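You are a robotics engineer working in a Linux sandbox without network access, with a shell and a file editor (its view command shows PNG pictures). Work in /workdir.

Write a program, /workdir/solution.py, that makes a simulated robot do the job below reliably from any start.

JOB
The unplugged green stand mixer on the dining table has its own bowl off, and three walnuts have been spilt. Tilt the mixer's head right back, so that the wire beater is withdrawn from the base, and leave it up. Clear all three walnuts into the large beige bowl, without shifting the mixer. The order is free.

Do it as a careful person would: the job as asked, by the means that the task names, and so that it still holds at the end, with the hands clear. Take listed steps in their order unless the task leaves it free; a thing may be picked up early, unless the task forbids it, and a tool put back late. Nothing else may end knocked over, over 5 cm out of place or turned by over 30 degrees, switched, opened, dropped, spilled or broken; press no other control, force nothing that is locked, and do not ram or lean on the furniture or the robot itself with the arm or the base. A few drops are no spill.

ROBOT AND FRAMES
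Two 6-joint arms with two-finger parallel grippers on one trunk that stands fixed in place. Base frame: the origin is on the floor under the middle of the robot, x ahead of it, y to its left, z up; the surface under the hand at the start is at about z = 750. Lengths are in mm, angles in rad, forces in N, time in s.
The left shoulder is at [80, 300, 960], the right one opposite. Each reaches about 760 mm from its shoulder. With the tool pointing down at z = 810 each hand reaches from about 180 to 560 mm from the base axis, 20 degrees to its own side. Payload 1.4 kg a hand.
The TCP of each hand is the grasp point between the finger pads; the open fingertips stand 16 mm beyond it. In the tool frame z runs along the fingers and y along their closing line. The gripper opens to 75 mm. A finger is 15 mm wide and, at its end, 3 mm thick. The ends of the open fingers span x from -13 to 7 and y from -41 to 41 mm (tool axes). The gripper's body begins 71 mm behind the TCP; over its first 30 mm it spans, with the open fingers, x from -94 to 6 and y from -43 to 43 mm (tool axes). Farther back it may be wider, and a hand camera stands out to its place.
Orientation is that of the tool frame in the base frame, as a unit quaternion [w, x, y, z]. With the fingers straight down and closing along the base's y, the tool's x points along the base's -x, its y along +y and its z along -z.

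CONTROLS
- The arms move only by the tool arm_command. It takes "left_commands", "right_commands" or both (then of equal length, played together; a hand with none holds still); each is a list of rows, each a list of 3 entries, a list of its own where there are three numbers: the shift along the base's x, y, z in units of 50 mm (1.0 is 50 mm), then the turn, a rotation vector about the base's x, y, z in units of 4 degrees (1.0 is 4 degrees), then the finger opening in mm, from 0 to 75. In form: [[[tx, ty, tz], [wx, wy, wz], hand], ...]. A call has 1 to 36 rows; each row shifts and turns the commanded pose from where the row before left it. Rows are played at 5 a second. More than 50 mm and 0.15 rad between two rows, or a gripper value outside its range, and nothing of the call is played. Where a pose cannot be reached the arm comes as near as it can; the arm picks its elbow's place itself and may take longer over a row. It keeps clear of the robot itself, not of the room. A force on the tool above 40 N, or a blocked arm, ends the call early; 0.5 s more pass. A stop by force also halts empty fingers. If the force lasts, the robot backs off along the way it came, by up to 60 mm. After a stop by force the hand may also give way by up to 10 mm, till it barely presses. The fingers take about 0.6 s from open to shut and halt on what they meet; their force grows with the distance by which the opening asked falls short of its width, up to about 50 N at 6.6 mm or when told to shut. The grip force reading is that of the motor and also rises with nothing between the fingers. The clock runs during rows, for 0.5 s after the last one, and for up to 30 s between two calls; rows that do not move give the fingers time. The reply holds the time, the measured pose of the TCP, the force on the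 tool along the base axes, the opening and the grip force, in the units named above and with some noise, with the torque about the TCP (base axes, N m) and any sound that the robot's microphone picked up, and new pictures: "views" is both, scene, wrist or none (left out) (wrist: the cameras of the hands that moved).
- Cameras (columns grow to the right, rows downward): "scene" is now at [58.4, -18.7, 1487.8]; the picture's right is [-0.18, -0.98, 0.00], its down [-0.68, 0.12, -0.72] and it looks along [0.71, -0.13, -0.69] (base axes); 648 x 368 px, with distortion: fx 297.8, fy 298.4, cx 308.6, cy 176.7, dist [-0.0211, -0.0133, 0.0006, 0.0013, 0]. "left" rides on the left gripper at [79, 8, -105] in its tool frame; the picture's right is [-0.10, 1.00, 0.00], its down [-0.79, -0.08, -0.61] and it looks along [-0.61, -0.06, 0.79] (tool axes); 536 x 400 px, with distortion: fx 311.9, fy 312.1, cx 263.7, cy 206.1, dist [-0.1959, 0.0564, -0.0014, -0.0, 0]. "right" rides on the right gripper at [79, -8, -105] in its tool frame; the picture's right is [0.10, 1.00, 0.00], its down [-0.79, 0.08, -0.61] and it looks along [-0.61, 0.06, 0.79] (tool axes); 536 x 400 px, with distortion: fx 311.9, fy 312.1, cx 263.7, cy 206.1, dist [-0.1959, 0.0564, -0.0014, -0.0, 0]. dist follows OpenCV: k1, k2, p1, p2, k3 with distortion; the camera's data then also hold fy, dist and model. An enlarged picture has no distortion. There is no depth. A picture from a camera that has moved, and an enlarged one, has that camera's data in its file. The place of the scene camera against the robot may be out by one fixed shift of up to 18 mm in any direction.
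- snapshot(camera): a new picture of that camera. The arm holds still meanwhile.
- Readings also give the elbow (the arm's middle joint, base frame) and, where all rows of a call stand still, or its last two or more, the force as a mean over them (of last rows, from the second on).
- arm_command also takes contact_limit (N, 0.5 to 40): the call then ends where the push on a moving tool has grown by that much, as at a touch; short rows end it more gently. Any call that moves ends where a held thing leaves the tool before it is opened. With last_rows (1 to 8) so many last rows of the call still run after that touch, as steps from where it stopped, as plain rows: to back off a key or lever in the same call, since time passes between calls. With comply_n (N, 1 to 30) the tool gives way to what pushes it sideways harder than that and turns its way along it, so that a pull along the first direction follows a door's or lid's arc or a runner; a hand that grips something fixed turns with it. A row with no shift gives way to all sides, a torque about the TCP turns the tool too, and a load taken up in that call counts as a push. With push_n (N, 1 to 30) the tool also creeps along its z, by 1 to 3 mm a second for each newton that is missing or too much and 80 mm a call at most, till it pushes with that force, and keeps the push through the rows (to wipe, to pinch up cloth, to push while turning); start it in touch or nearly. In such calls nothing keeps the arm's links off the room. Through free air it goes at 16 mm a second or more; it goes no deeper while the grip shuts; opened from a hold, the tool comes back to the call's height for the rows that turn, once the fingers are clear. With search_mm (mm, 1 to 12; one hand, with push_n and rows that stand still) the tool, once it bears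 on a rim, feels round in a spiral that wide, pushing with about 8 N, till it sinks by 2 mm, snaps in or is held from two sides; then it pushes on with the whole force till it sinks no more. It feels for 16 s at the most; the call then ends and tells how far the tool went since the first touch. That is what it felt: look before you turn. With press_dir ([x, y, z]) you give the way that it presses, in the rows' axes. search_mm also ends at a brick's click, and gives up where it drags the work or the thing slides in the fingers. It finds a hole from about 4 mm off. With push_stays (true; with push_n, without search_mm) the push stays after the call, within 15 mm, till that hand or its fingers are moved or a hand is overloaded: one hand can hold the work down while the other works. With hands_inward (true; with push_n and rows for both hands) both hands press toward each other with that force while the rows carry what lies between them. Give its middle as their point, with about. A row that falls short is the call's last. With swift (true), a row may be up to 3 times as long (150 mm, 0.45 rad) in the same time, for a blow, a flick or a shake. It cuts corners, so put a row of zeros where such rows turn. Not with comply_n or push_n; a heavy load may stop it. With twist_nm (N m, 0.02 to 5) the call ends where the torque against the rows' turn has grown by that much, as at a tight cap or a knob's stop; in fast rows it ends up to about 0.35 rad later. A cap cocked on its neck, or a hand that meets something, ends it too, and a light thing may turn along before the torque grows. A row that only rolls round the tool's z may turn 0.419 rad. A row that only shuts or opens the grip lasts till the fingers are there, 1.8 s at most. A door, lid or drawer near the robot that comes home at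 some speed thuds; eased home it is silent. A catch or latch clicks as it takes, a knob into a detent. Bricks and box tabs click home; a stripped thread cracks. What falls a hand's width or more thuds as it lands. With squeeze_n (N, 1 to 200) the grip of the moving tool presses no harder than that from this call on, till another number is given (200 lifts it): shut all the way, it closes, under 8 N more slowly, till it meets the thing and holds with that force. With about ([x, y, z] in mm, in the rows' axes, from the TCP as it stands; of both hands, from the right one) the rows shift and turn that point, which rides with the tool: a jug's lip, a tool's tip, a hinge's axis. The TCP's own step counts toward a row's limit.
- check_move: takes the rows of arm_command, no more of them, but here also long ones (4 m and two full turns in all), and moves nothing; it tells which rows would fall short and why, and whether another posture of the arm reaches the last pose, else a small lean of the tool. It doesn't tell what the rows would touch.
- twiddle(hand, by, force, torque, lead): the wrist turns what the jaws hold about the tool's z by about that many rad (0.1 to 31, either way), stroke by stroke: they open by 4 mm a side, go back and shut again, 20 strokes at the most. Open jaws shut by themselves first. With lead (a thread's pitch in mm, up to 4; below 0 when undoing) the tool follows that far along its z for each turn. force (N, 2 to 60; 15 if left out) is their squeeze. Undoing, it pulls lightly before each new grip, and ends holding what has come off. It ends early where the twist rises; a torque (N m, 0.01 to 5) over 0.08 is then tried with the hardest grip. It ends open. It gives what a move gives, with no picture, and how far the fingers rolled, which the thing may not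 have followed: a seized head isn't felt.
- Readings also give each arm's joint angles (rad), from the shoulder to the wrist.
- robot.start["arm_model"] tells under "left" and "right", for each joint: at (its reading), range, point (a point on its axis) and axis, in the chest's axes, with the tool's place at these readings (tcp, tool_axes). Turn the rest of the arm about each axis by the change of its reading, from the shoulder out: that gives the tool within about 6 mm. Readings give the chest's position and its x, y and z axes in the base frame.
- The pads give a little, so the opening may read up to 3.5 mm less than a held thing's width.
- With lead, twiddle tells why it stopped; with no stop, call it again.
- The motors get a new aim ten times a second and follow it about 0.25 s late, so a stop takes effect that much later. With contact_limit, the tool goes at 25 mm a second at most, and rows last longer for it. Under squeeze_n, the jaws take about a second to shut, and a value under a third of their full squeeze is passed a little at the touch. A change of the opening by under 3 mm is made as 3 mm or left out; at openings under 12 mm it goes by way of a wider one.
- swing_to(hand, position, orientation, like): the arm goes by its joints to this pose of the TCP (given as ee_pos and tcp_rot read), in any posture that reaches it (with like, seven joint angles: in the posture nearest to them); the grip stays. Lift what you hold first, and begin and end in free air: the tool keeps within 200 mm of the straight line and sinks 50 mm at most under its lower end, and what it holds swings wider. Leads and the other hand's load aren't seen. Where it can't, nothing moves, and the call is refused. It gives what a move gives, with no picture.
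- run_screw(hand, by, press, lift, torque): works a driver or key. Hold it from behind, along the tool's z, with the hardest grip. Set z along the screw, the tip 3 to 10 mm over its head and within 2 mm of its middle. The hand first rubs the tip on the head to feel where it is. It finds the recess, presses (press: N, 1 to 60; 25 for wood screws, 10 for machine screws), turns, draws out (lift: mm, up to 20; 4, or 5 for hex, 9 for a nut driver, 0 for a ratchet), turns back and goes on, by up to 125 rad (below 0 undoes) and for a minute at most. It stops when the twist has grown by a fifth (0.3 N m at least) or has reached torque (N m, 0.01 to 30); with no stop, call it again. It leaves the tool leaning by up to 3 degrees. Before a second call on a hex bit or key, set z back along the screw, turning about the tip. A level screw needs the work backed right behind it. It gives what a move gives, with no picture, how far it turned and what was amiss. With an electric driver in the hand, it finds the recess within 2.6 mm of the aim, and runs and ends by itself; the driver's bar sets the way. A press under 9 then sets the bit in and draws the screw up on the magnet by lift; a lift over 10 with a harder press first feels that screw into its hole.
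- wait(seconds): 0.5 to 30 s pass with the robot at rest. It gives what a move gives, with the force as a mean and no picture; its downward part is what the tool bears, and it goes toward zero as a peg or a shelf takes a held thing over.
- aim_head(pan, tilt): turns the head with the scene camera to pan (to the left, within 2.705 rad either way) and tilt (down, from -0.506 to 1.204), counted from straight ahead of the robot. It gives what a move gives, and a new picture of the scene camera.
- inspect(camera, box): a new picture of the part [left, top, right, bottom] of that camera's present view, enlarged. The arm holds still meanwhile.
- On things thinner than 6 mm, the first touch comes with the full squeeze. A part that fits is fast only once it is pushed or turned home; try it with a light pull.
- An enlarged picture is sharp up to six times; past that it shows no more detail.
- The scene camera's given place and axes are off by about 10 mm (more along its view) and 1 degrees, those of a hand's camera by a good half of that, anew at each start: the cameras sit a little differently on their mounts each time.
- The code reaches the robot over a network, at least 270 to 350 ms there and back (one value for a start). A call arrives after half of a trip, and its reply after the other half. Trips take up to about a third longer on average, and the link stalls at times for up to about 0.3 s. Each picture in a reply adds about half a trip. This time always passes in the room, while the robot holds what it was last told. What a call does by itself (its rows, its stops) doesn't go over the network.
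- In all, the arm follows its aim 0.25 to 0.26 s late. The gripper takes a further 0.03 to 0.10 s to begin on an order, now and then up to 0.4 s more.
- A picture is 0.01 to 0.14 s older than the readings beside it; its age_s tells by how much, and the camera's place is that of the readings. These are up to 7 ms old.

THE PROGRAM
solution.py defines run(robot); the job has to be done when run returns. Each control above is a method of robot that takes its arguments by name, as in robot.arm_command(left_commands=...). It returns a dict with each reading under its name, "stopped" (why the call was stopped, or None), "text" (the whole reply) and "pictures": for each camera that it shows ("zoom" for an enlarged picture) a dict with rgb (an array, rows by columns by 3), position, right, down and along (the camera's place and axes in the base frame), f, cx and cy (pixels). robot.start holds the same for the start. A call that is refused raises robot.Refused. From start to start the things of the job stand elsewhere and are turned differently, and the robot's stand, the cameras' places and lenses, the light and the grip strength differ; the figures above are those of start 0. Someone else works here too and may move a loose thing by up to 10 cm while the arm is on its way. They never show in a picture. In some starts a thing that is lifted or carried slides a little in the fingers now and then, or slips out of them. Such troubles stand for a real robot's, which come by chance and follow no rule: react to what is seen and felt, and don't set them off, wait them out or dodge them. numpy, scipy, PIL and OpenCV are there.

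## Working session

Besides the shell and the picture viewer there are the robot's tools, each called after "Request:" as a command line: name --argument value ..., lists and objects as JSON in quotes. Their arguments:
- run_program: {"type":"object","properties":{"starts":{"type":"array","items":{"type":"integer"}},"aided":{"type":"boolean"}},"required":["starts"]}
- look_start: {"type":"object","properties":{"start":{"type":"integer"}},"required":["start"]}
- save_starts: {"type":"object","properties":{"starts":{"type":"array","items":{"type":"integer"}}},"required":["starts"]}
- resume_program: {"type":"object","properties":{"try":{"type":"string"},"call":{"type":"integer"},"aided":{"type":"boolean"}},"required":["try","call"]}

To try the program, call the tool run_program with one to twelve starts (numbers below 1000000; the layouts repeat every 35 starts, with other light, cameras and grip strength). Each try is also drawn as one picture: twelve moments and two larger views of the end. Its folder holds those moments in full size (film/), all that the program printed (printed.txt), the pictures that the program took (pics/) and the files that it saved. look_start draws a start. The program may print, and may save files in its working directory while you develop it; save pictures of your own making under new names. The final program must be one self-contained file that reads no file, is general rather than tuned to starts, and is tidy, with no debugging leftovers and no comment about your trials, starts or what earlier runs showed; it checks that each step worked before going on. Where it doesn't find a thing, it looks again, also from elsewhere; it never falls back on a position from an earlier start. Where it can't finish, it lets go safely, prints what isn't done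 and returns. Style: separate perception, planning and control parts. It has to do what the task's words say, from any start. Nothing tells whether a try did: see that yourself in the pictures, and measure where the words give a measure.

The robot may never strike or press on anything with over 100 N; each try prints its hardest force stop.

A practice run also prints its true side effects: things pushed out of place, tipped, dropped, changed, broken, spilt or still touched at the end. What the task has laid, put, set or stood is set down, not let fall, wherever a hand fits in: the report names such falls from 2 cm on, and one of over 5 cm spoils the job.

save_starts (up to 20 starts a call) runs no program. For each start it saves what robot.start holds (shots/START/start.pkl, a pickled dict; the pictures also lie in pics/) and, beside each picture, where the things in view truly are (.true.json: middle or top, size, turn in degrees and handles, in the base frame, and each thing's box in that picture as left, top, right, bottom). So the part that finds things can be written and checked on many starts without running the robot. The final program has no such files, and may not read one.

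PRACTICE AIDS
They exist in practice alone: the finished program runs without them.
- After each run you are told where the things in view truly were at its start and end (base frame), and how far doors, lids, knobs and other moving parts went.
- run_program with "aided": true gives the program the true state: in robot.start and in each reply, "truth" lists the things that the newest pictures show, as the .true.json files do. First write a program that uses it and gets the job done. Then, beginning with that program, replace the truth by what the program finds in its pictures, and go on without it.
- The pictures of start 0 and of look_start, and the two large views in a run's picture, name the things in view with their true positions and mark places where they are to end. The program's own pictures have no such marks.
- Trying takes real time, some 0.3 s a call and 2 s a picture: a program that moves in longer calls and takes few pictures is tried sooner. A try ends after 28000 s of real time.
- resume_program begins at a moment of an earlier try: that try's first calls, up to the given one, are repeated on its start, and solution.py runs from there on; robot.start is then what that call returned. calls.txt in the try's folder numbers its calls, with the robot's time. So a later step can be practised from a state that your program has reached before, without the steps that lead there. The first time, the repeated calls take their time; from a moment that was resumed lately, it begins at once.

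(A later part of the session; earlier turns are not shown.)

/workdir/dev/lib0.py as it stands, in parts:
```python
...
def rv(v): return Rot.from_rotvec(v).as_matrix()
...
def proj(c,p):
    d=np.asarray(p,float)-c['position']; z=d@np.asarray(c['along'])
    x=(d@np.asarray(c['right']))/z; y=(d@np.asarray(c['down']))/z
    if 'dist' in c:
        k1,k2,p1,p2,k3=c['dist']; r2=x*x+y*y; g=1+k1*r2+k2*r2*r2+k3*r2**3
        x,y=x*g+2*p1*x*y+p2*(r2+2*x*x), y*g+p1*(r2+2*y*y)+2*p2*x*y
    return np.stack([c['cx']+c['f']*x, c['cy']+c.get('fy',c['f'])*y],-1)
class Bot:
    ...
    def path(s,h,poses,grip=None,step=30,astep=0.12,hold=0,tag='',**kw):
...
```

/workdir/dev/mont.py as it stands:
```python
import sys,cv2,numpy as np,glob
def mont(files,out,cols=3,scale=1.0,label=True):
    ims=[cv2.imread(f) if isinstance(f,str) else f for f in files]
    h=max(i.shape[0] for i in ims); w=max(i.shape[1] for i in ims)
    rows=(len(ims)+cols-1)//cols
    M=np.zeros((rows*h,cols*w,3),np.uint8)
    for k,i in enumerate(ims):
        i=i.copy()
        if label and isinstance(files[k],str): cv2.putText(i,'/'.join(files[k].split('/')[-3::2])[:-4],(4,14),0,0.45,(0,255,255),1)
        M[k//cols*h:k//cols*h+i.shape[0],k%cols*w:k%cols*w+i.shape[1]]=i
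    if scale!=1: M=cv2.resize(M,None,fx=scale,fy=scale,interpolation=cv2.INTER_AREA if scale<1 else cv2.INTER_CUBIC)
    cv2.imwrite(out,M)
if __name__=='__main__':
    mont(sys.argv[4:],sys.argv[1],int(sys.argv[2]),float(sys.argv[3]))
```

Request:
run_program --starts '[0,1,2,6,9,18,28,29,64,47,45,49]' --aided true

```text
start 0: the program ran to its end; ended at 8 s after 7 calls; force stops 0; side effects: none; picture: runs/007_start0/film.png
truly, at the start (base frame, mm): stand mixer head middle [731.0, -150.0, 1036.0], turned to -0.0 degrees (shut 0.0, open 50.0); walnut middle [590.0, -220.0, 800.0], turned 0.0 degrees; batter bowl middle [575.0, 162.0, 796.0], turned 28.0 degrees; walnut middle [590.0, -80.0, 800.0], turned 0.0 degrees; walnut middle [610.0, -150.0, 806.0], turned 0.0 degrees; stand mixer beater middle [650.0, -150.0, 881.0], turned to 0.0 degrees (shut 0.0, open 180.0); stand mixer middle [720.0, -150.0, 862.0], turned -90.0 degrees
truly, at the end (base frame, mm): stand mixer head middle [731.0, -150.0, 1036.0], turned to -0.0 degrees (shut 0.0, open 50.0); walnut middle [590.0, -220.0, 800.0], turned 0.0 degrees; batter bowl middle [575.0, 162.0, 796.0], turned 28.0 degrees; walnut middle [590.0, -80.0, 800.0], turned 0.0 degrees; walnut middle [610.0, -150.0, 806.0], turned 0.0 degrees; stand mixer beater middle [650.0, -150.0, 881.0], turned to 0.0 degrees (shut 0.0, open 180.0)
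truly, parts that move: stand mixer head turns from 0 (shut) to 50 (open) degrees: -0 at the start, -0 to -0 on the way, -0 at the end; stand mixer beater turns from 0 (shut) to 180 (open) degrees: 0 at the start, 0 to 0 on the way, 0 at the end

start 1: the program ran to its end; ended at 8 s after 7 calls; force stops 0; side effects: none; picture: runs/007_start1/film.png
truly, at the start (base frame, mm): stand mixer head middle [681.0, -100.0, 1036.0], turned to -0.0 degrees (shut 0.0, open 50.0); walnut middle [540.0, -170.0, 800.0], turned 0.0 degrees; batter bowl middle [552.0, 191.0, 796.0], turned -163.0 degrees; walnut middle [540.0, -30.0, 800.0], turned 0.0 degrees; walnut middle [560.0, -100.0, 806.0], turned 0.0 degrees; stand mixer beater middle [600.0, -100.0, 881.0], turned to 0.0 degrees (shut 0.0, open 180.0); stand mixer middle [670.0, -100.0, 862.0], turned -90.0 degrees
truly, at the end (base frame, mm): stand mixer head middle [681.0, -100.0, 1036.0], turned to -0.0 degrees (shut 0.0, open 50.0); walnut middle [540.0, -170.0, 800.0], turned 0.0 degrees; batter bowl middle [552.0, 191.0, 796.0], turned -163.0 degrees; walnut middle [540.0, -30.0, 800.0], turned 0.0 degrees; walnut middle [560.0, -100.0, 806.0], turned 0.0 degrees; stand mixer beater middle [600.0, -100.0, 881.0], turned to 0.0 degrees (shut 0.0, open 180.0)
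truly, parts that move: stand mixer head turns from 0 (shut) to 50 (open) degrees: -0 at the start, -0 to -0 on the way, -0 at the end; stand mixer beater turns from 0 (shut) to 180 (open) degrees: 0 at the start, 0 to 0 on the way, 0 at the end

start 2: the program ran to its end; ended at 8 s after 7 calls; force stops 0; side effects: none; picture: runs/007_start2/film.png
truly, at the start (base frame, mm): stand mixer head middle [681.0, 0.0, 1036.0], turned to -0.0 degrees (shut 0.0, open 50.0); walnut middle [540.0, -70.0, 800.0], turned 0.0 degrees; batter bowl middle [473.0, 280.0, 796.0], turned -17.0 degrees; walnut middle [540.0, 70.0, 800.0], turned 0.0 degrees; walnut middle [560.0, 0.0, 806.0], turned 0.0 degrees; stand mixer beater middle [600.0, 0.0, 881.0], turned to 0.0 degrees (shut 0.0, open 180.0); stand mixer middle [670.0, 0.0, 862.0], turned -90.0 degrees
truly, at the end (base frame, mm): stand mixer head middle [681.0, 0.0, 1036.0], turned to -0.0 degrees (shut 0.0, open 50.0); walnut middle [540.0, -70.0, 800.0], turned 0.0 degrees; batter bowl middle [473.0, 280.0, 796.0], turned -17.0 degrees; walnut middle [540.0, 70.0, 800.0], turned 0.0 degrees; walnut middle [560.0, 0.0, 806.0], turned 0.0 degrees
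truly, parts that move: stand mixer head turns from 0 (shut) to 50 (open) degrees: -0 at the start, -0 to -0 on the way, -0 at the end; stand mixer beater turns from 0 (shut) to 180 (open) degrees: 0 at the start, 0 to 0 on the way, 0 at the end

start 6: the program ran to its end; ended at 7 s after 7 calls; force stops 0; side effects: none; picture: runs/007_start6/film.png
truly, at the start (base frame, mm): stand mixer head middle [729.0, 22.0, 1036.0], turned to -0.0 degrees (shut 0.0, open 50.0); walnut middle [679.0, -127.0, 800.0], turned 45.0 degrees; batter bowl middle [399.0, 123.0, 796.0], turned -162.0 degrees; walnut middle [580.0, -28.0, 800.0], turned 45.0 degrees; walnut middle [643.0, -64.0, 806.0], turned 45.0 degrees; stand mixer beater middle [672.0, -35.0, 881.0], turned to 0.0 degrees (shut 0.0, open 180.0); stand mixer plug middle [792.0, 255.0, 771.0], turned 45.0 degrees; stand mixer middle [721.0, 14.0, 862.0], turned -45.0 degrees
truly, at the end (base frame, mm): stand mixer head middle [729.0, 22.0, 1036.0], turned to -0.0 degrees (shut 0.0, open 50.0); walnut middle [679.0, -127.0, 800.0], turned 45.0 degrees; batter bowl middle [399.0, 123.0, 796.0], turned -162.0 degrees; walnut middle [580.0, -28.0, 800.0], turned 45.0 degrees; walnut middle [643.0, -64.0, 806.0], turned 45.0 degrees; iron teapot middle [117.0, 705.0, 953.0], turned 135.0 degrees; black box lid middle [114.0, 764.0, 870.0], turned -45.0 degrees; black wooden box middle [114.0, 764.0, 806.0], turned -45.0 degrees
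truly, parts that move: stand mixer head turns from 0 (shut) to 50 (open) degrees: -0 at the start, -0 to -0 on the way, -0 at the end; stand mixer beater turns from 0 (shut) to 180 (open) degrees: 0 at the start, 0 to 0 on the way, 0 at the end

start 9: the program ran to its end; ended at 8 s after 7 calls; force stops 0; side effects: none; picture: runs/007_start9/film.png
truly, at the start (base frame, mm): stand mixer head middle [693.0, -13.0, 1036.0], turned to -0.0 degrees (shut 0.0, open 50.0); walnut middle [643.0, -163.0, 800.0], turned 45.0 degrees; batter bowl middle [354.0, 60.0, 796.0], turned 9.0 degrees; walnut middle [544.0, -64.0, 800.0], turned 45.0 degrees; walnut middle [608.0, -99.0, 806.0], turned 45.0 degrees; stand mixer beater middle [636.0, -71.0, 881.0], turned to 0.0 degrees (shut 0.0, open 180.0); stand mixer plug middle [757.0, 219.0, 771.0], turned 45.0 degrees; stand mixer middle [686.0, -21.0, 862.0], turned -45.0 degrees
truly, at the end (base frame, mm): stand mixer head middle [693.0, -13.0, 1036.0], turned to -0.0 degrees (shut 0.0, open 50.0); walnut middle [643.0, -163.0, 800.0], turned 45.0 degrees; batter bowl middle [354.0, 60.0, 796.0], turned 9.0 degrees; walnut middle [544.0, -64.0, 800.0], turned 45.0 degrees; walnut middle [608.0, -99.0, 806.0], turned 45.0 degrees; black box lid middle [78.0, 729.0, 870.0], turned -45.0 degrees; black wooden box middle [78.0, 729.0, 806.0], turned -45.0 degrees
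truly, parts that move: stand mixer head turns from 0 (shut) to 50 (open) degrees: -0 at the start, -0 to -0 on the way, -0 at the end; stand mixer beater turns from 0 (shut) to 180 (open) degrees: 0 at the start, 0 to 0 on the way, 0 at the end

start 18: the program ran to its end; ended at 8 s after 7 calls; force stops 0; side effects: none; picture: runs/007_start18/film.png
truly, at the start (base frame, mm): stand mixer head middle [729.0, 93.0, 1036.0], turned to -0.0 degrees (shut 0.0, open 50.0); walnut middle [679.0, -57.0, 800.0], turned 45.0 degrees; batter bowl middle [491.0, 218.0, 796.0], turned 139.0 degrees; walnut middle [580.0, 42.0, 800.0], turned 45.0 degrees; walnut middle [643.0, 7.0, 806.0], turned 45.0 degrees; stand mixer beater middle [672.0, 35.0, 881.0], turned to 0.0 degrees (shut 0.0, open 180.0); stand mixer middle [721.0, 85.0, 862.0], turned -45.0 degrees; stand mixer plug middle [792.0, 325.0, 771.0], turned 45.0 degrees
truly, at the end (base frame, mm): stand mixer head middle [729.0, 93.0, 1036.0], turned to -0.0 degrees (shut 0.0, open 50.0); walnut middle [679.0, -57.0, 800.0], turned 45.0 degrees; batter bowl middle [491.0, 218.0, 796.0], turned 139.0 degrees; walnut middle [580.0, 42.0, 800.0], turned 45.0 degrees; walnut middle [643.0, 7.0, 806.0], turned 45.0 degrees
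truly, parts that move: stand mixer head turns from 0 (shut) to 50 (open) degrees: -0 at the start, -0 to -0 on the way, -0 at the end; stand mixer beater turns from 0 (shut) to 180 (open) degrees: 0 at the start, 0 to 0 on the way, 0 at the end

start 28: the program ran to its end; ended at 8 s after 7 calls; force stops 0; side effects: none; picture: runs/007_start28/film.png
truly, at the start (base frame, mm): stand mixer head middle [731.0, -50.0, 1036.0], turned to -0.0 degrees (shut 0.0, open 50.0); walnut middle [590.0, -120.0, 800.0], turned 0.0 degrees; batter bowl middle [513.0, 271.0, 796.0], turned 140.0 degrees; walnut middle [590.0, 20.0, 800.0], turned 0.0 degrees; walnut middle [610.0, -50.0, 806.0], turned 0.0 degrees; stand mixer beater middle [650.0, -50.0, 881.0], turned to 0.0 degrees (shut 0.0, open 180.0); stand mixer middle [720.0, -50.0, 862.0], turned -90.0 degrees
truly, at the end (base frame, mm): stand mixer head middle [731.0, -50.0, 1036.0], turned to -0.0 degrees (shut 0.0, open 50.0); walnut middle [590.0, -120.0, 800.0], turned 0.0 degrees; batter bowl middle [513.0, 271.0, 796.0], turned 140.0 degrees; walnut middle [590.0, 20.0, 800.0], turned 0.0 degrees; walnut middle [610.0, -50.0, 806.0], turned 0.0 degrees
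truly, parts that move: stand mixer head turns from 0 (shut) to 50 (open) degrees: -0 at the start, -0 to -0 on the way, -0 at the end; stand mixer beater turns from 0 (shut) to 180 (open) degrees: 0 at the start, 0 to 0 on the way, 0 at the end

start 29: the program ran to its end; ended at 8 s after 7 calls; force stops 0; side effects: none; picture: runs/007_start29/film.png
truly, at the start (base frame, mm): stand mixer head middle [623.0, -128.0, 1036.0], turned to -0.0 degrees (shut 0.0, open 50.0); walnut middle [474.0, -78.0, 800.0], turned -45.0 degrees; batter bowl middle [697.0, 178.0, 796.0], turned 29.0 degrees; walnut middle [573.0, 21.0, 800.0], turned -45.0 degrees; walnut middle [537.0, -42.0, 806.0], turned -45.0 degrees; stand mixer speed dial middle [624.0, -232.0, 1038.0], turned to 0.0 degrees (shut 0.0, open 120.0); stand mixer beater middle [566.0, -71.0, 881.0], turned to 0.0 degrees (shut 0.0, open 180.0); stand mixer middle [615.0, -120.0, 862.0], turned -135.0 degrees; stand mixer cord middle [799.0, -273.0, 761.0]
truly, at the end (base frame, mm): stand mixer head middle [623.0, -128.0, 1036.0], turned to -0.0 degrees (shut 0.0, open 50.0); walnut middle [474.0, -78.0, 800.0], turned -45.0 degrees; batter bowl middle [697.0, 178.0, 796.0], turned 29.0 degrees; walnut middle [573.0, 21.0, 800.0], turned -45.0 degrees; walnut middle [537.0, -42.0, 806.0], turned -45.0 degrees; stand mixer speed dial middle [624.0, -232.0, 1038.0], turned to 0.0 degrees (shut 0.0, open 120.0); stand mixer beater middle [566.0, -71.0, 881.0], turned to 0.0 degrees (shut 0.0, open 180.0); stand mixer middle [615.0, -120.0, 862.0], turned -135.0 degrees
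truly, parts that move: stand mixer head turns from 0 (shut) to 50 (open) degrees: -0 at the start, -0 to -0 on the way, -0 at the end; stand mixer speed dial turns from 0 (shut) to 120 (open) degrees: 0 at the start, 0 to 0 on the way, 0 at the end; stand mixer beater turns from 0 (shut) to 180 (open) degrees: 0 at the start, 0 to 0 on the way, 0 at the end

start 64: the program ran to its end; ended at 8 s after 7 calls; force stops 0; side effects: none; picture: runs/007_start64/film.png
truly, at the start (base frame, mm): stand mixer head middle [623.0, -128.0, 1036.0], turned to -0.0 degrees (shut 0.0, open 50.0); walnut middle [474.0, -78.0, 800.0], turned -45.0 degrees; batter bowl middle [697.0, 178.0, 796.0], turned 29.0 degrees; walnut middle [573.0, 21.0, 800.0], turned -45.0 degrees; walnut middle [537.0, -42.0, 806.0], turned -45.0 degrees; stand mixer speed dial middle [624.0, -232.0, 1038.0], turned to 0.0 degrees (shut 0.0, open 120.0); stand mixer beater middle [566.0, -71.0, 881.0], turned to 0.0 degrees (shut 0.0, open 180.0); stand mixer middle [615.0, -120.0, 862.0], turned -135.0 degrees; stand mixer cord middle [799.0, -273.0, 761.0]
truly, at the end (base frame, mm): stand mixer head middle [623.0, -128.0, 1036.0], turned to -0.0 degrees (shut 0.0, open 50.0); walnut middle [474.0, -78.0, 800.0], turned -45.0 degrees; batter bowl middle [697.0, 178.0, 796.0], turned 29.0 degrees; walnut middle [573.0, 21.0, 800.0], turned -45.0 degrees; walnut middle [537.0, -42.0, 806.0], turned -45.0 degrees; stand mixer speed dial middle [624.0, -232.0, 1038.0], turned to 0.0 degrees (shut 0.0, open 120.0); stand mixer beater middle [566.0, -71.0, 881.0], turned to 0.0 degrees (shut 0.0, open 180.0); stand mixer middle [615.0, -120.0, 862.0], turned -135.0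 degrees
truly, parts that move: stand mixer head turns from 0 (shut) to 50 (open) degrees: -0 at the start, -0 to -0 on the way, -0 at the end; stand mixer speed dial turns from 0 (shut) to 120 (open) degrees: 0 at the start, 0 to 0 on the way, 0 at the end; stand mixer beater turns from 0 (shut) to 180 (open) degrees: 0 at the start, 0 to 0 on the way, 0 at the end

start 47: the program ran to its end; ended at 8 s after 7 calls; force stops 0; side effects: none; picture: runs/007_start47/film.png
truly, at the start (base frame, mm): stand mixer head middle [693.0, -13.0, 1036.0], turned to -0.0 degrees (shut 0.0, open 50.0); walnut middle [643.0, -163.0, 800.0], turned 45.0 degrees; batter bowl middle [407.0, 134.0, 796.0], turned 5.0 degrees; walnut middle [544.0, -64.0, 800.0], turned 45.0 degrees; walnut middle [608.0, -99.0, 806.0], turned 45.0 degrees; stand mixer beater middle [636.0, -71.0, 881.0], turned to 0.0 degrees (shut 0.0, open 180.0); stand mixer plug middle [757.0, 219.0, 771.0], turned 45.0 degrees; stand mixer middle [686.0, -21.0, 862.0], turned -45.0 degrees
truly, at the end (base frame, mm): stand mixer head middle [693.0, -13.0, 1036.0], turned to -0.0 degrees (shut 0.0, open 50.0); walnut middle [643.0, -163.0, 800.0], turned 45.0 degrees; batter bowl middle [407.0, 134.0, 796.0], turned 5.0 degrees; walnut middle [544.0, -64.0, 800.0], turned 45.0 degrees; walnut middle [608.0, -99.0, 806.0], turned 45.0 degrees; black box lid middle [78.0, 729.0, 870.0], turned -45.0 degrees; black wooden box middle [78.0, 729.0, 806.0], turned -45.0 degrees
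truly, parts that move: stand mixer head turns from 0 (shut) to 50 (open) degrees: -0 at the start, -0 to -0 on the way, -0 at the end; stand mixer beater turns from 0 (shut) to 180 (open) degrees: 0 at the start, 0 to 0 on the way, 0 at the end

start 45: the program ran to its end; ended at 8 s after 7 calls; force stops 0; side effects: none; picture: runs/007_start45/film.png
truly, at the start (base frame, mm): stand mixer head middle [681.0, 0.0, 1036.0], turned to -0.0 degrees (shut 0.0, open 50.0); walnut middle [540.0, -70.0, 800.0], turned 0.0 degrees; batter bowl middle [460.0, 294.0, 796.0], turned 45.0 degrees; walnut middle [540.0, 70.0, 800.0], turned 0.0 degrees; walnut middle [560.0, 0.0, 806.0], turned 0.0 degrees; stand mixer beater middle [600.0, 0.0, 881.0], turned to 0.0 degrees (shut 0.0, open 180.0); stand mixer middle [670.0, 0.0, 862.0], turned -90.0 degrees
truly, at the end (base frame, mm): stand mixer head middle [681.0, 0.0, 1036.0], turned to -0.0 degrees (shut 0.0, open 50.0); walnut middle [540.0, -70.0, 800.0], turned 0.0 degrees; batter bowl middle [460.0, 294.0, 796.0], turned 45.0 degrees; walnut middle [540.0, 70.0, 800.0], turned 0.0 degrees; walnut middle [560.0, 0.0, 806.0], turned 0.0 degrees
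truly, parts that move: stand mixer head turns from 0 (shut) to 50 (open) degrees: -0 at the start, -0 to -0 on the way, -0 at the end; stand mixer beater turns from 0 (shut) to 180 (open) degrees: 0 at the start, 0 to 0 on the way, 0 at the end

start 49: the program ran to its end; ended at 7 s after 7 calls; force stops 0; side effects: none; picture: runs/007_start49/film.png
truly, at the start (base frame, mm): stand mixer head middle [731.0, -150.0, 1036.0], turned to -0.0 degrees (shut 0.0, open 50.0); walnut middle [590.0, -220.0, 800.0], turned 0.0 degrees; batter bowl middle [482.0, 169.0, 796.0], turned -9.0 degrees; walnut middle [590.0, -80.0, 800.0], turned 0.0 degrees; walnut middle [610.0, -150.0, 806.0], turned 0.0 degrees; stand mixer beater middle [650.0, -150.0, 881.0], turned to 0.0 degrees (shut 0.0, open 180.0); stand mixer middle [720.0, -150.0, 862.0], turned -90.0 degrees
truly, at the end (base frame, mm): stand mixer head middle [731.0, -150.0, 1036.0], turned to -0.0 degrees (shut 0.0, open 50.0); walnut middle [590.0, -220.0, 800.0], turned 0.0 degrees; batter bowl middle [482.0, 169.0, 796.0], turned -9.0 degrees; walnut middle [590.0, -80.0, 800.0], turned 0.0 degrees; walnut middle [610.0, -150.0, 806.0], turned 0.0 degrees; stand mixer beater middle [650.0, -150.0, 881.0], turned to 0.0 degrees (shut 0.0, open 180.0)
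truly, parts that move: stand mixer head turns from 0 (shut) to 50 (open) degrees: -0 at the start, -0 to -0 on the way, -0 at the end; stand mixer beater turns from 0 (shut) to 180 (open) degrees: 0 at the start, 0 to 0 on the way, 0 at the end
```

```bash
cd /workdir; python3 dev/mont.py /tmp/m.png 2 1.5 runs/007_start29/pics/00[34]_zoom.png runs/007_start9/pics/00[34]_zoom.png runs/007_start2/pics/00[34]_zoom.png; ls runs/007_start2/pics/*png
```

```text
runs/007_start2/pics/000_left.png
runs/007_start2/pics/000_right.png
runs/007_start2/pics/000_scene.png
runs/007_start2/pics/003_scene.png
runs/007_start2/pics/004_zoom.png
runs/007_start2/pics/005_zoom.png
runs/007_start2/pics/006_zoom.png
runs/007_start2/pics/007_zoom.png
```

View /tmp/m.png

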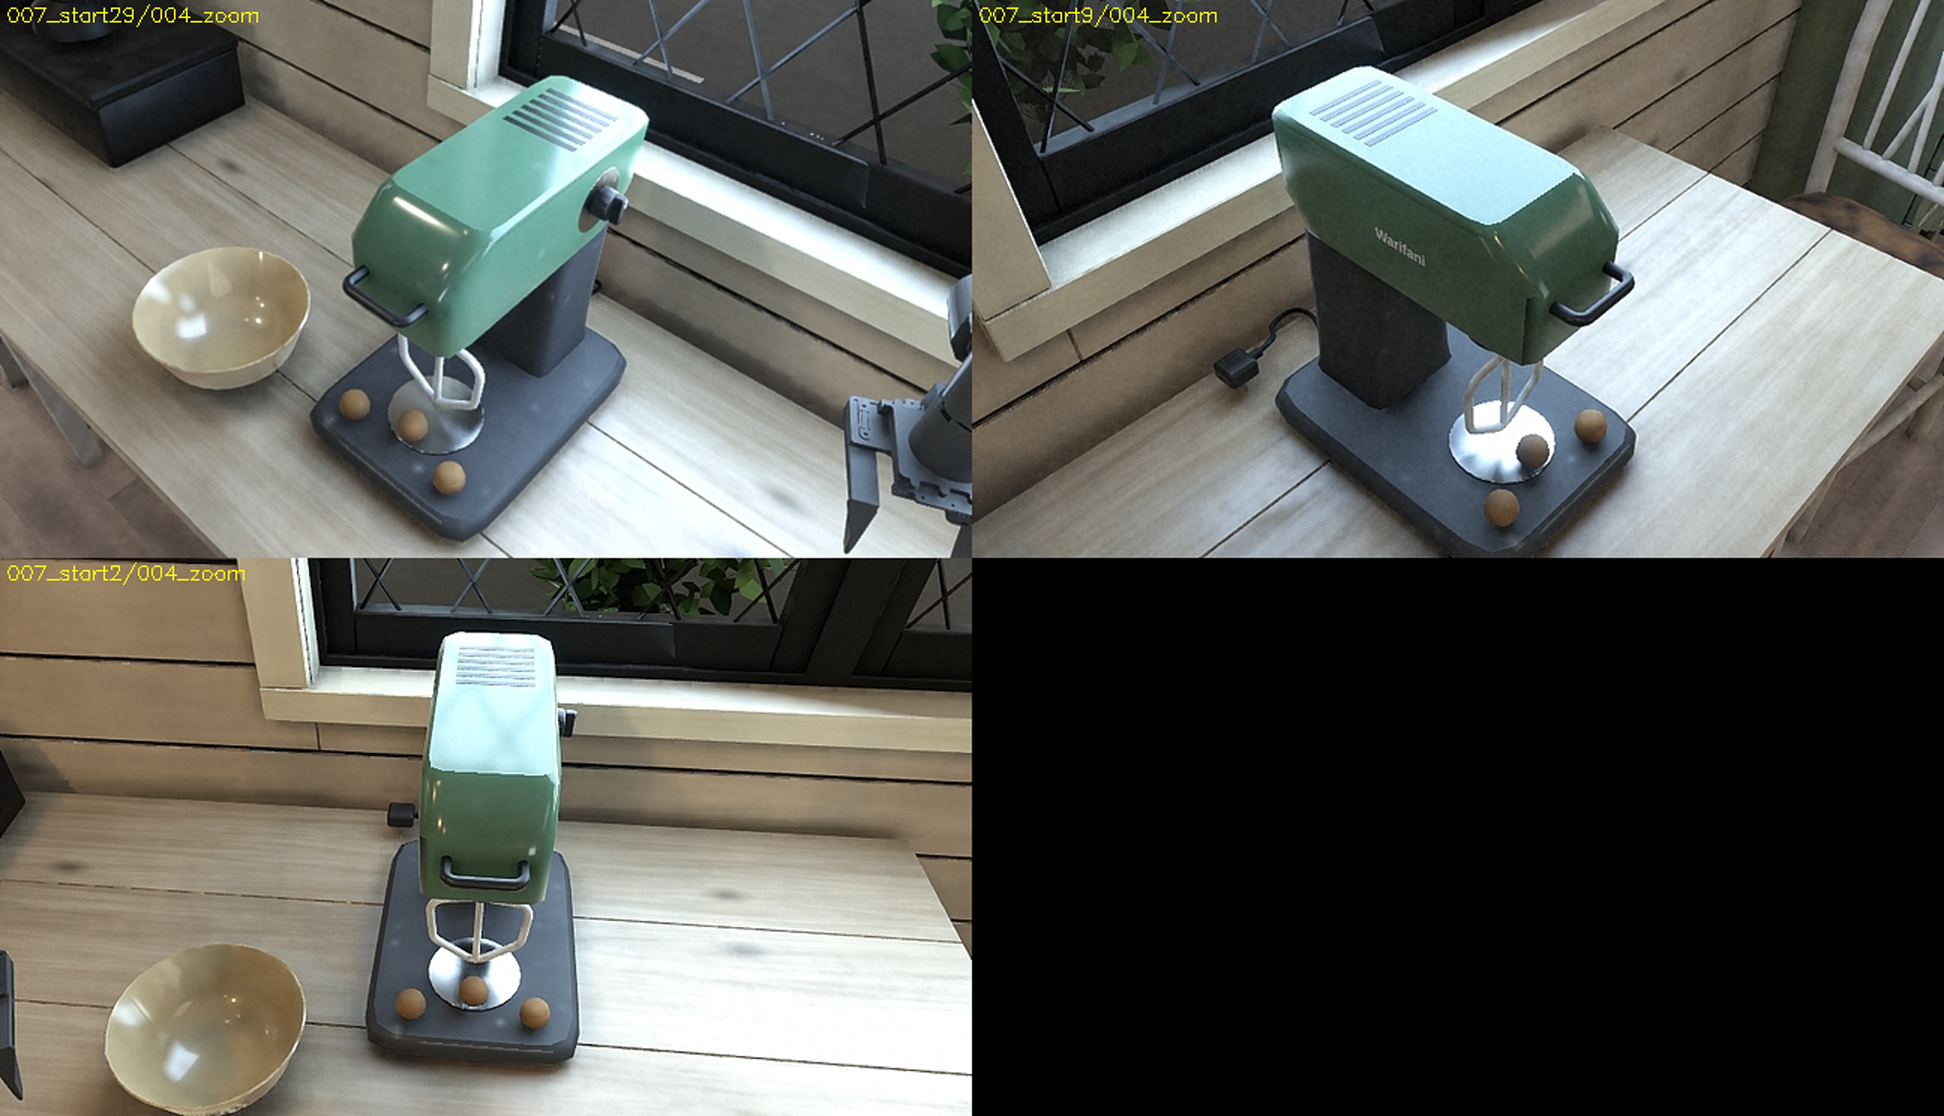

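```bash
cd /workdir; python3 dev/mont.py /tmp/m.png 2 1.5 runs/007_start29/pics/00[56]_zoom.png runs/007_start47/pics/00[56]_zoom.png runs/007_start45/pics/00[56]_zoom.png
```

```text
(no output)
```

View /tmp/m.png

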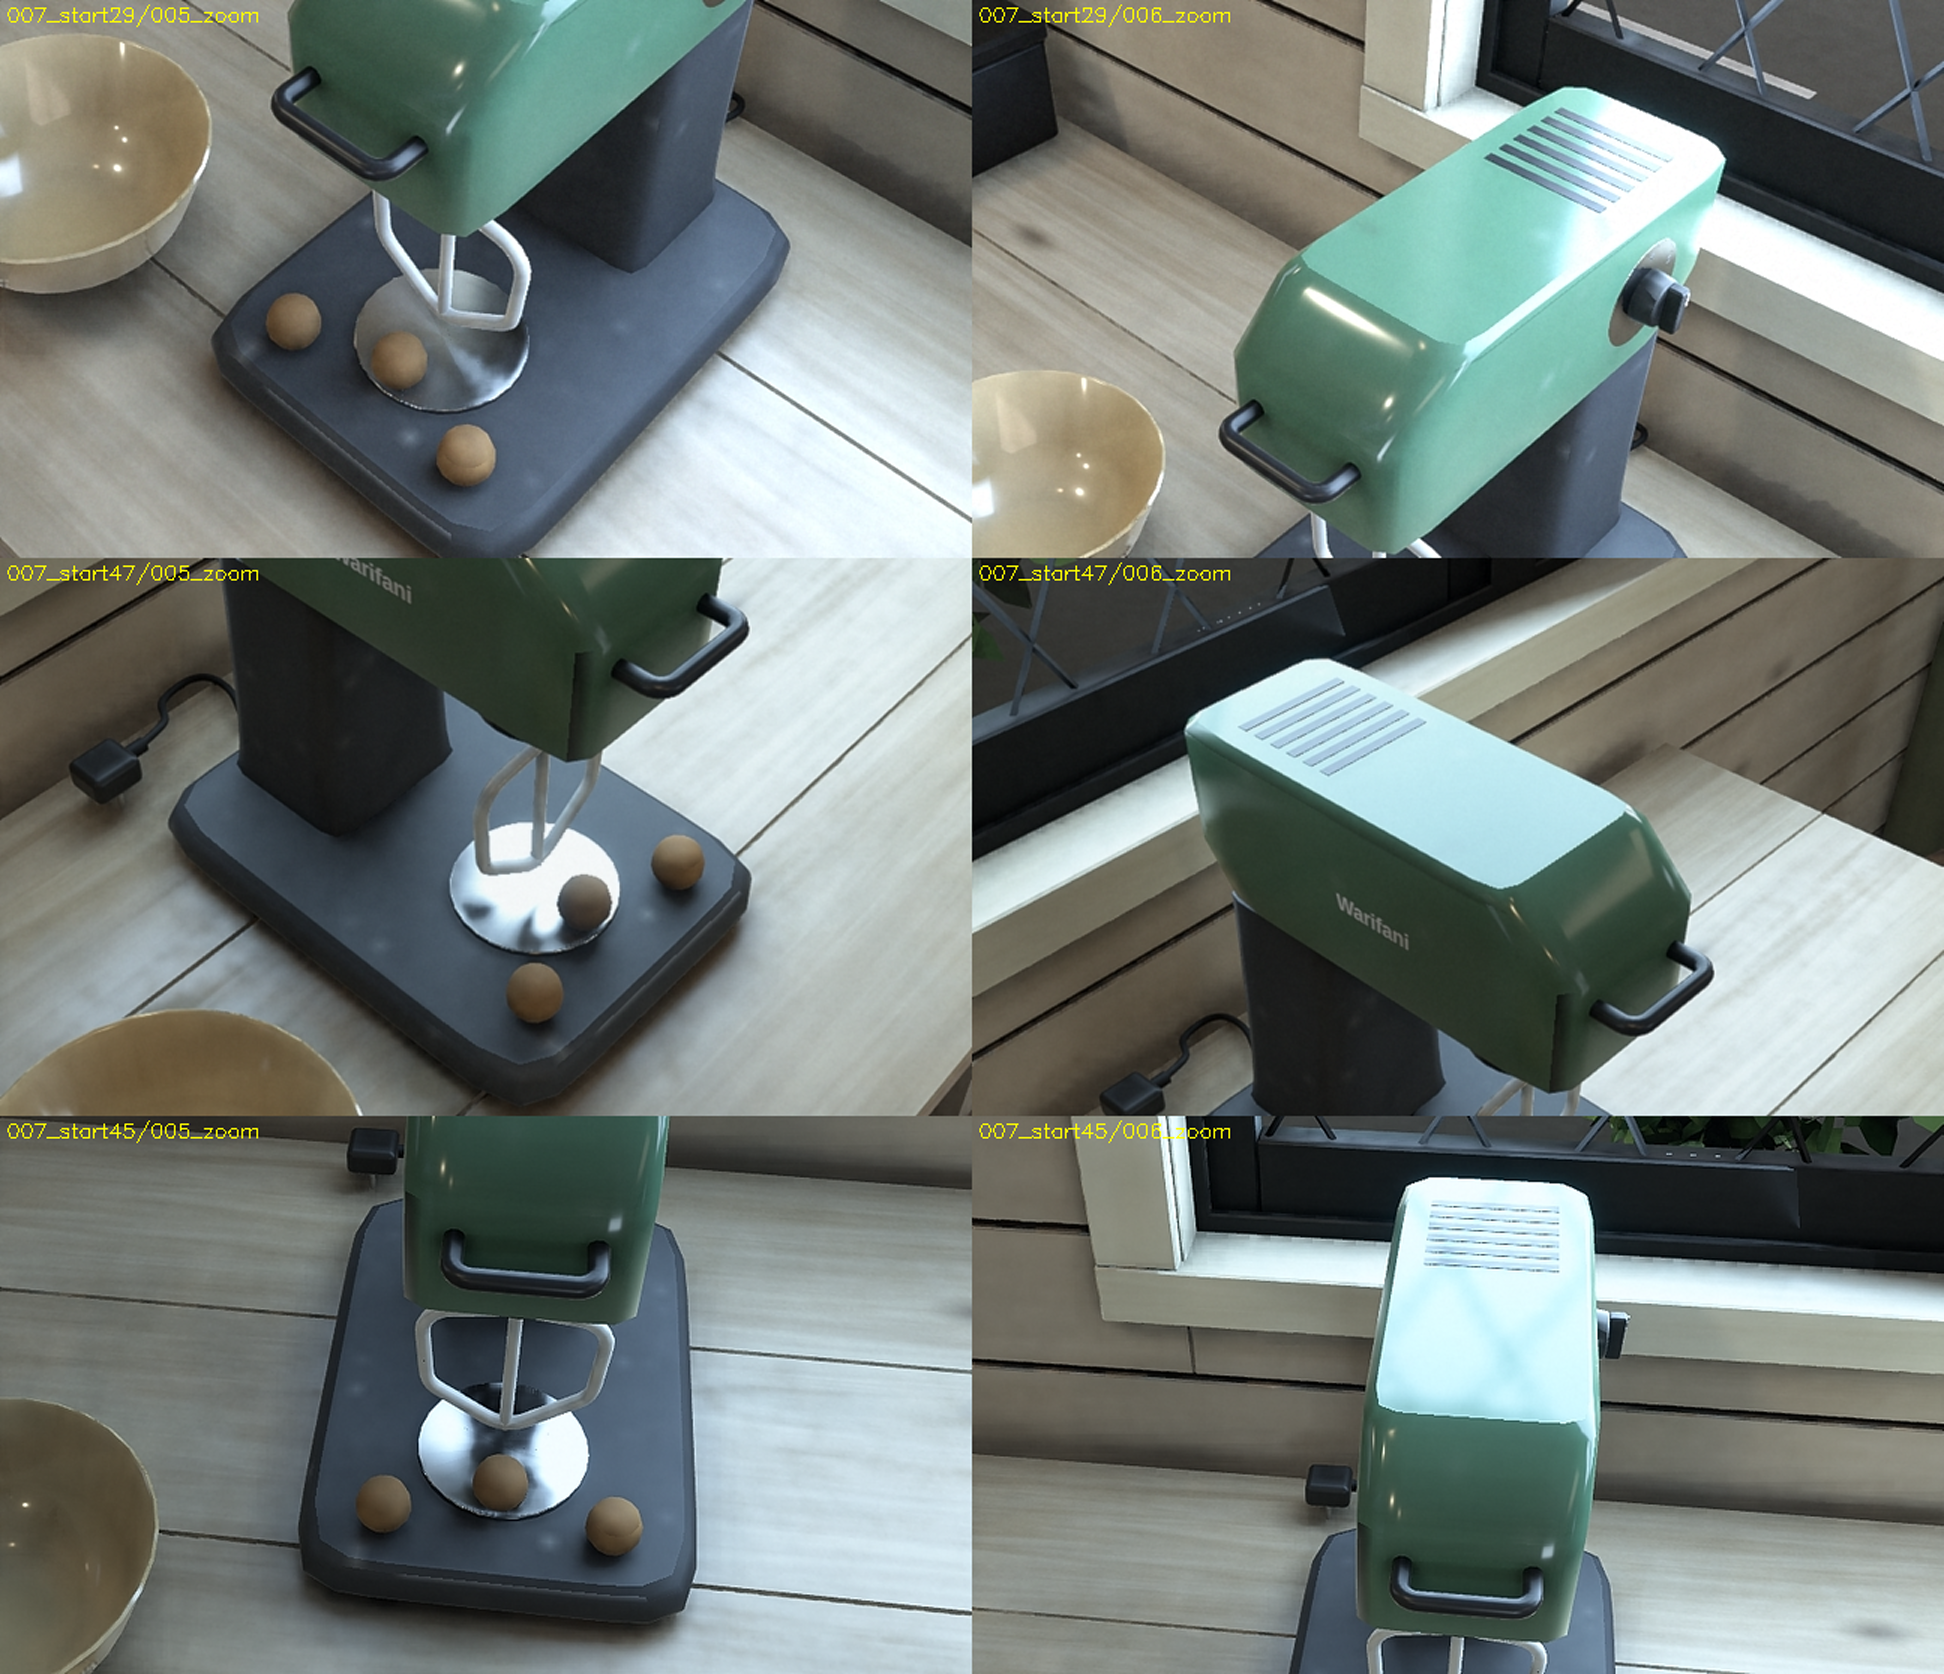

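```bash
cd /workdir; cat > /tmp/a.py <<'E'
import sys; sys.path.insert(0,'dev')
from lib0 import *
from scipy.optimize import least_squares
O={(29,'base',0,0):dict(wL=(293,321),wM=(398,360),wR=(466,455),legL=(306,79),legR=(414,149),tipM=(445,315),blL=(382,236),blR=(514,322),buR=(524,265),bmfsL=(222,320),bmffL=(211,345),bmbbR=(772,212),bmbsR=(790,243),bbbsR=(780,282),bbffL=(222,380),cfR=(632,271),cbR=(712,205)),
(29,'head',972,0):dict(tfsL=(1302,251),tbsL=(1562,89),tbbL=(1585,87),tbbR=(1715,143),tbsR=(1725,160),tfsR=(1465,343),tffR=(1436,342),mfsL=(1234,350),hbffR=(1380,552),hbfsR=(1403,550),hbffL=(1305,505),hbbR=(1657,335)),
(47,'base',0,558):dict(wL=(535,992),wM=(585,902),wR=(677,862),legL=(622,671),legR=(706,605),tipM=(538,862),blL=(487,868),buL=(480,815),blR=(594,780),bmbbL=(186,785),bmbsL=(168,822),bbbsL=(175,845),bmfsR=(735,855),bmffR=(751,878),bbffR=(747,912),bbfsL=(510,1095),bbffL=(552,1098),btfsL=(515,1066),btffL=(548,1060),cfL=(332,835),cbL=(238,768),cfR=(450,750),hbfsL=(567,757),hbffL=(586,760),hbffR=(602,745),mfsL=(576,654),mffL=(590,652)),
(47,'head',972,558):dict(tbbL=(1197,712),tbbR=(1305,660),tbsR=(1330,659),tfsR=(1620,795),tffR=(1627,808),tfsL=(1502,888),tffL=(1520,882),mffR=(1691,893),hbbL=(1234,890)),
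(45,'base',0,1116):dict(wL=(383,1503),wM=(500,1481),wR=(614,1526),legL=(454,1241),legR=(599,1251),tipM=(507,1424),blL=(428,1375),blR=(597,1390),buL=(422,1325),buR=(609,1337),bmfsL=(299,1520),bmfsR=(696,1552),bmbsL=(359,1224),bmbbL=(372,1206),bmbsR=(680,1248),bmbbR=(664,1224),bbfsL=(303,1572),bbffL=(322,1591),bbffR=(668,1621),bbfsR=(686,1607),btffL=(338,1552),btffR=(657,1582),hbffL=(416,1308),hbffR=(622,1324),hM=(524,1287)),
(45,'head',972,1116):dict(tbbL=(1421,1178),tbsL=(1405,1190),tbbR=(1568,1183),tbsR=(1587,1196),tfsL=(1377,1398),tffL=(1389,1411),tffR=(1570,1423),tfsR=(1590,1413))}
O[(29,'base',0,0)]['hM']=(330,140); O[(47,'base',0,558)]['hM']=(703,660)
names=sorted({k[:-1] for o in O.values() for k in o}-{'w','h'}); S=[29,47,45]
cams={};Ms={}
for s in S:
    log=pickle.load(open(f'runs/007_start{s}/log.pkl','rb'))
    for tag,_,r,p in log:
        if 'zoom' in p: cams[s,tag]=p['zoom']
        for t in r['truth']:
            if t['name']=='stand mixer': Ms[s]=(rv([0,0,np.radians(t['yaw']+90)]),np.array(t['centre'])*[1,1,0])
def res(x):
    P=dict(zip(names,x[18:].reshape(-1,3))); out=[x[:18]/np.tile([15,15,15,.017,.017,.017],3)]
    for (s,tag,ox,oy),o in O.items():
        d=x[S.index(s)*6:][:6]; c=dict(cams[s,tag]); R=rv(d[3:]); c['position']=c['position']+d[:3]
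        for k in('right','down','along'): c[k]=R@c[k]
        for k,uv in o.items():
            X={'wL':[-130,70,801],'wR':[-130,-70,801],'wM':[-110,0,806],'hM':[-166,0,1038]}.get(k)
            if X is None: X=P[k[:-1]]*[1,{'L':1,'R':-1,'M':0}[k[-1]],1]
            out.append(proj(c,Ms[s][0]@X+Ms[s][1])-((np.array(uv)-[ox,oy]+.5)/1.5-.5))
    return np.concatenate(out)
x0=np.r_[np.zeros(18),np.tile([0,50,900.],len(names))]
r=least_squares(res,x0,x_scale='jac'); r=least_squares(res,r.x,loss='soft_l1',x_scale='jac')
print(np.median(abs(r.fun)),abs(r.fun).max()); np.set_printoptions(suppress=True)
print(r.x[:18].reshape(3,6)*[1,1,1,57,57,57])
for n,p in zip(names,r.x[18:].reshape(-1,3)): print(n,p.round(1))
E
python3 /tmp/a.py
```

```text
Traceback (most recent call last):
  File "/tmp/a.py", line 30, in <module>
    r=least_squares(res,x0,x_scale='jac'); r=least_squares(res,r.x,loss='soft_l1',x_scale='jac')
  File "/tmp/a.py", line 27, in res
    out.append(proj(c,Ms[s][0]@X+Ms[s][1])-((np.array(uv)-[ox,oy]+.5)/1.5-.5))
                      ~~^^^
KeyError: 47
```

```bash
cd /workdir; cat > dev/truth.py <<'E'
import json, numpy as np
from scipy.spatial.transform import Rotation as Rot
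def things(s):
    d={}
    for t in json.load(open(f'/workdir/shots/{s%35}/pics/000_scene.true.json'))['things']: d.setdefault(t['name'],[]).append(t)
    return d
def mixer(s):
    t=things(s)['stand mixer'][0]
    return Rot.from_rotvec([0,0,np.radians(t['yaw']+90)]).as_matrix(),np.array(t['centre'])*[1,1,0]
E
sed -i 's/^cams={};Ms={}/import truth\ncams={};Ms={s:truth.mixer(s) for s in S}/' /tmp/a.py; python3 /tmp/a.py
```

```text
0.7562820041791269 33.841460963598365
[[ -8.92173409   5.73555286   9.97352096  -1.05130003  -0.77744214
    0.37605985]
 [-18.89150747  -0.35445973  23.05549962  -0.33656563  -0.35649784
    0.45816095]
 [ -1.81372752   1.54955917   2.19901308   0.4152949   -0.04240413
    0.56614575]]
bbbs [152.3 122.6 751.3]
bbff [-171.    98.7  760.5]
bbfs [-157.   118.5  759.7]
bl [-70.2  50.7 851.3]
bmbb [147.6 106.5 802.7]
bmbs [154.8 122.4 775.3]
bmff [-162.3  112.9  773.6]
bmfs [-141.1  122.1  779.7]
btff [-163.9   95.7  793.1]
btfs [  9911.2 -12185.6 -23567.4]
bu [-70.   54.7 900.9]
cb [154.6  59.3 780.3]
cf [ 60.8  56.3 783.3]
hbb [150.6  51.1 971.6]
hbff [-107.    29.2  947.6]
hbfs [-139.6   68.8 1003.5]
leg [-143.4   34.4 1039.1]
mff [-135.8   53.4 1059.9]
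mfs [-132.2   59.  1059.5]
tbb [ 174.    47.4 1096. ]
tbs [ 165.4   59.9 1093.3]
tff [ -92.7   45.5 1101.4]
tfs [ -83.1   54.8 1100.7]
tip [   -69.4 -30289.2    812.9]
```

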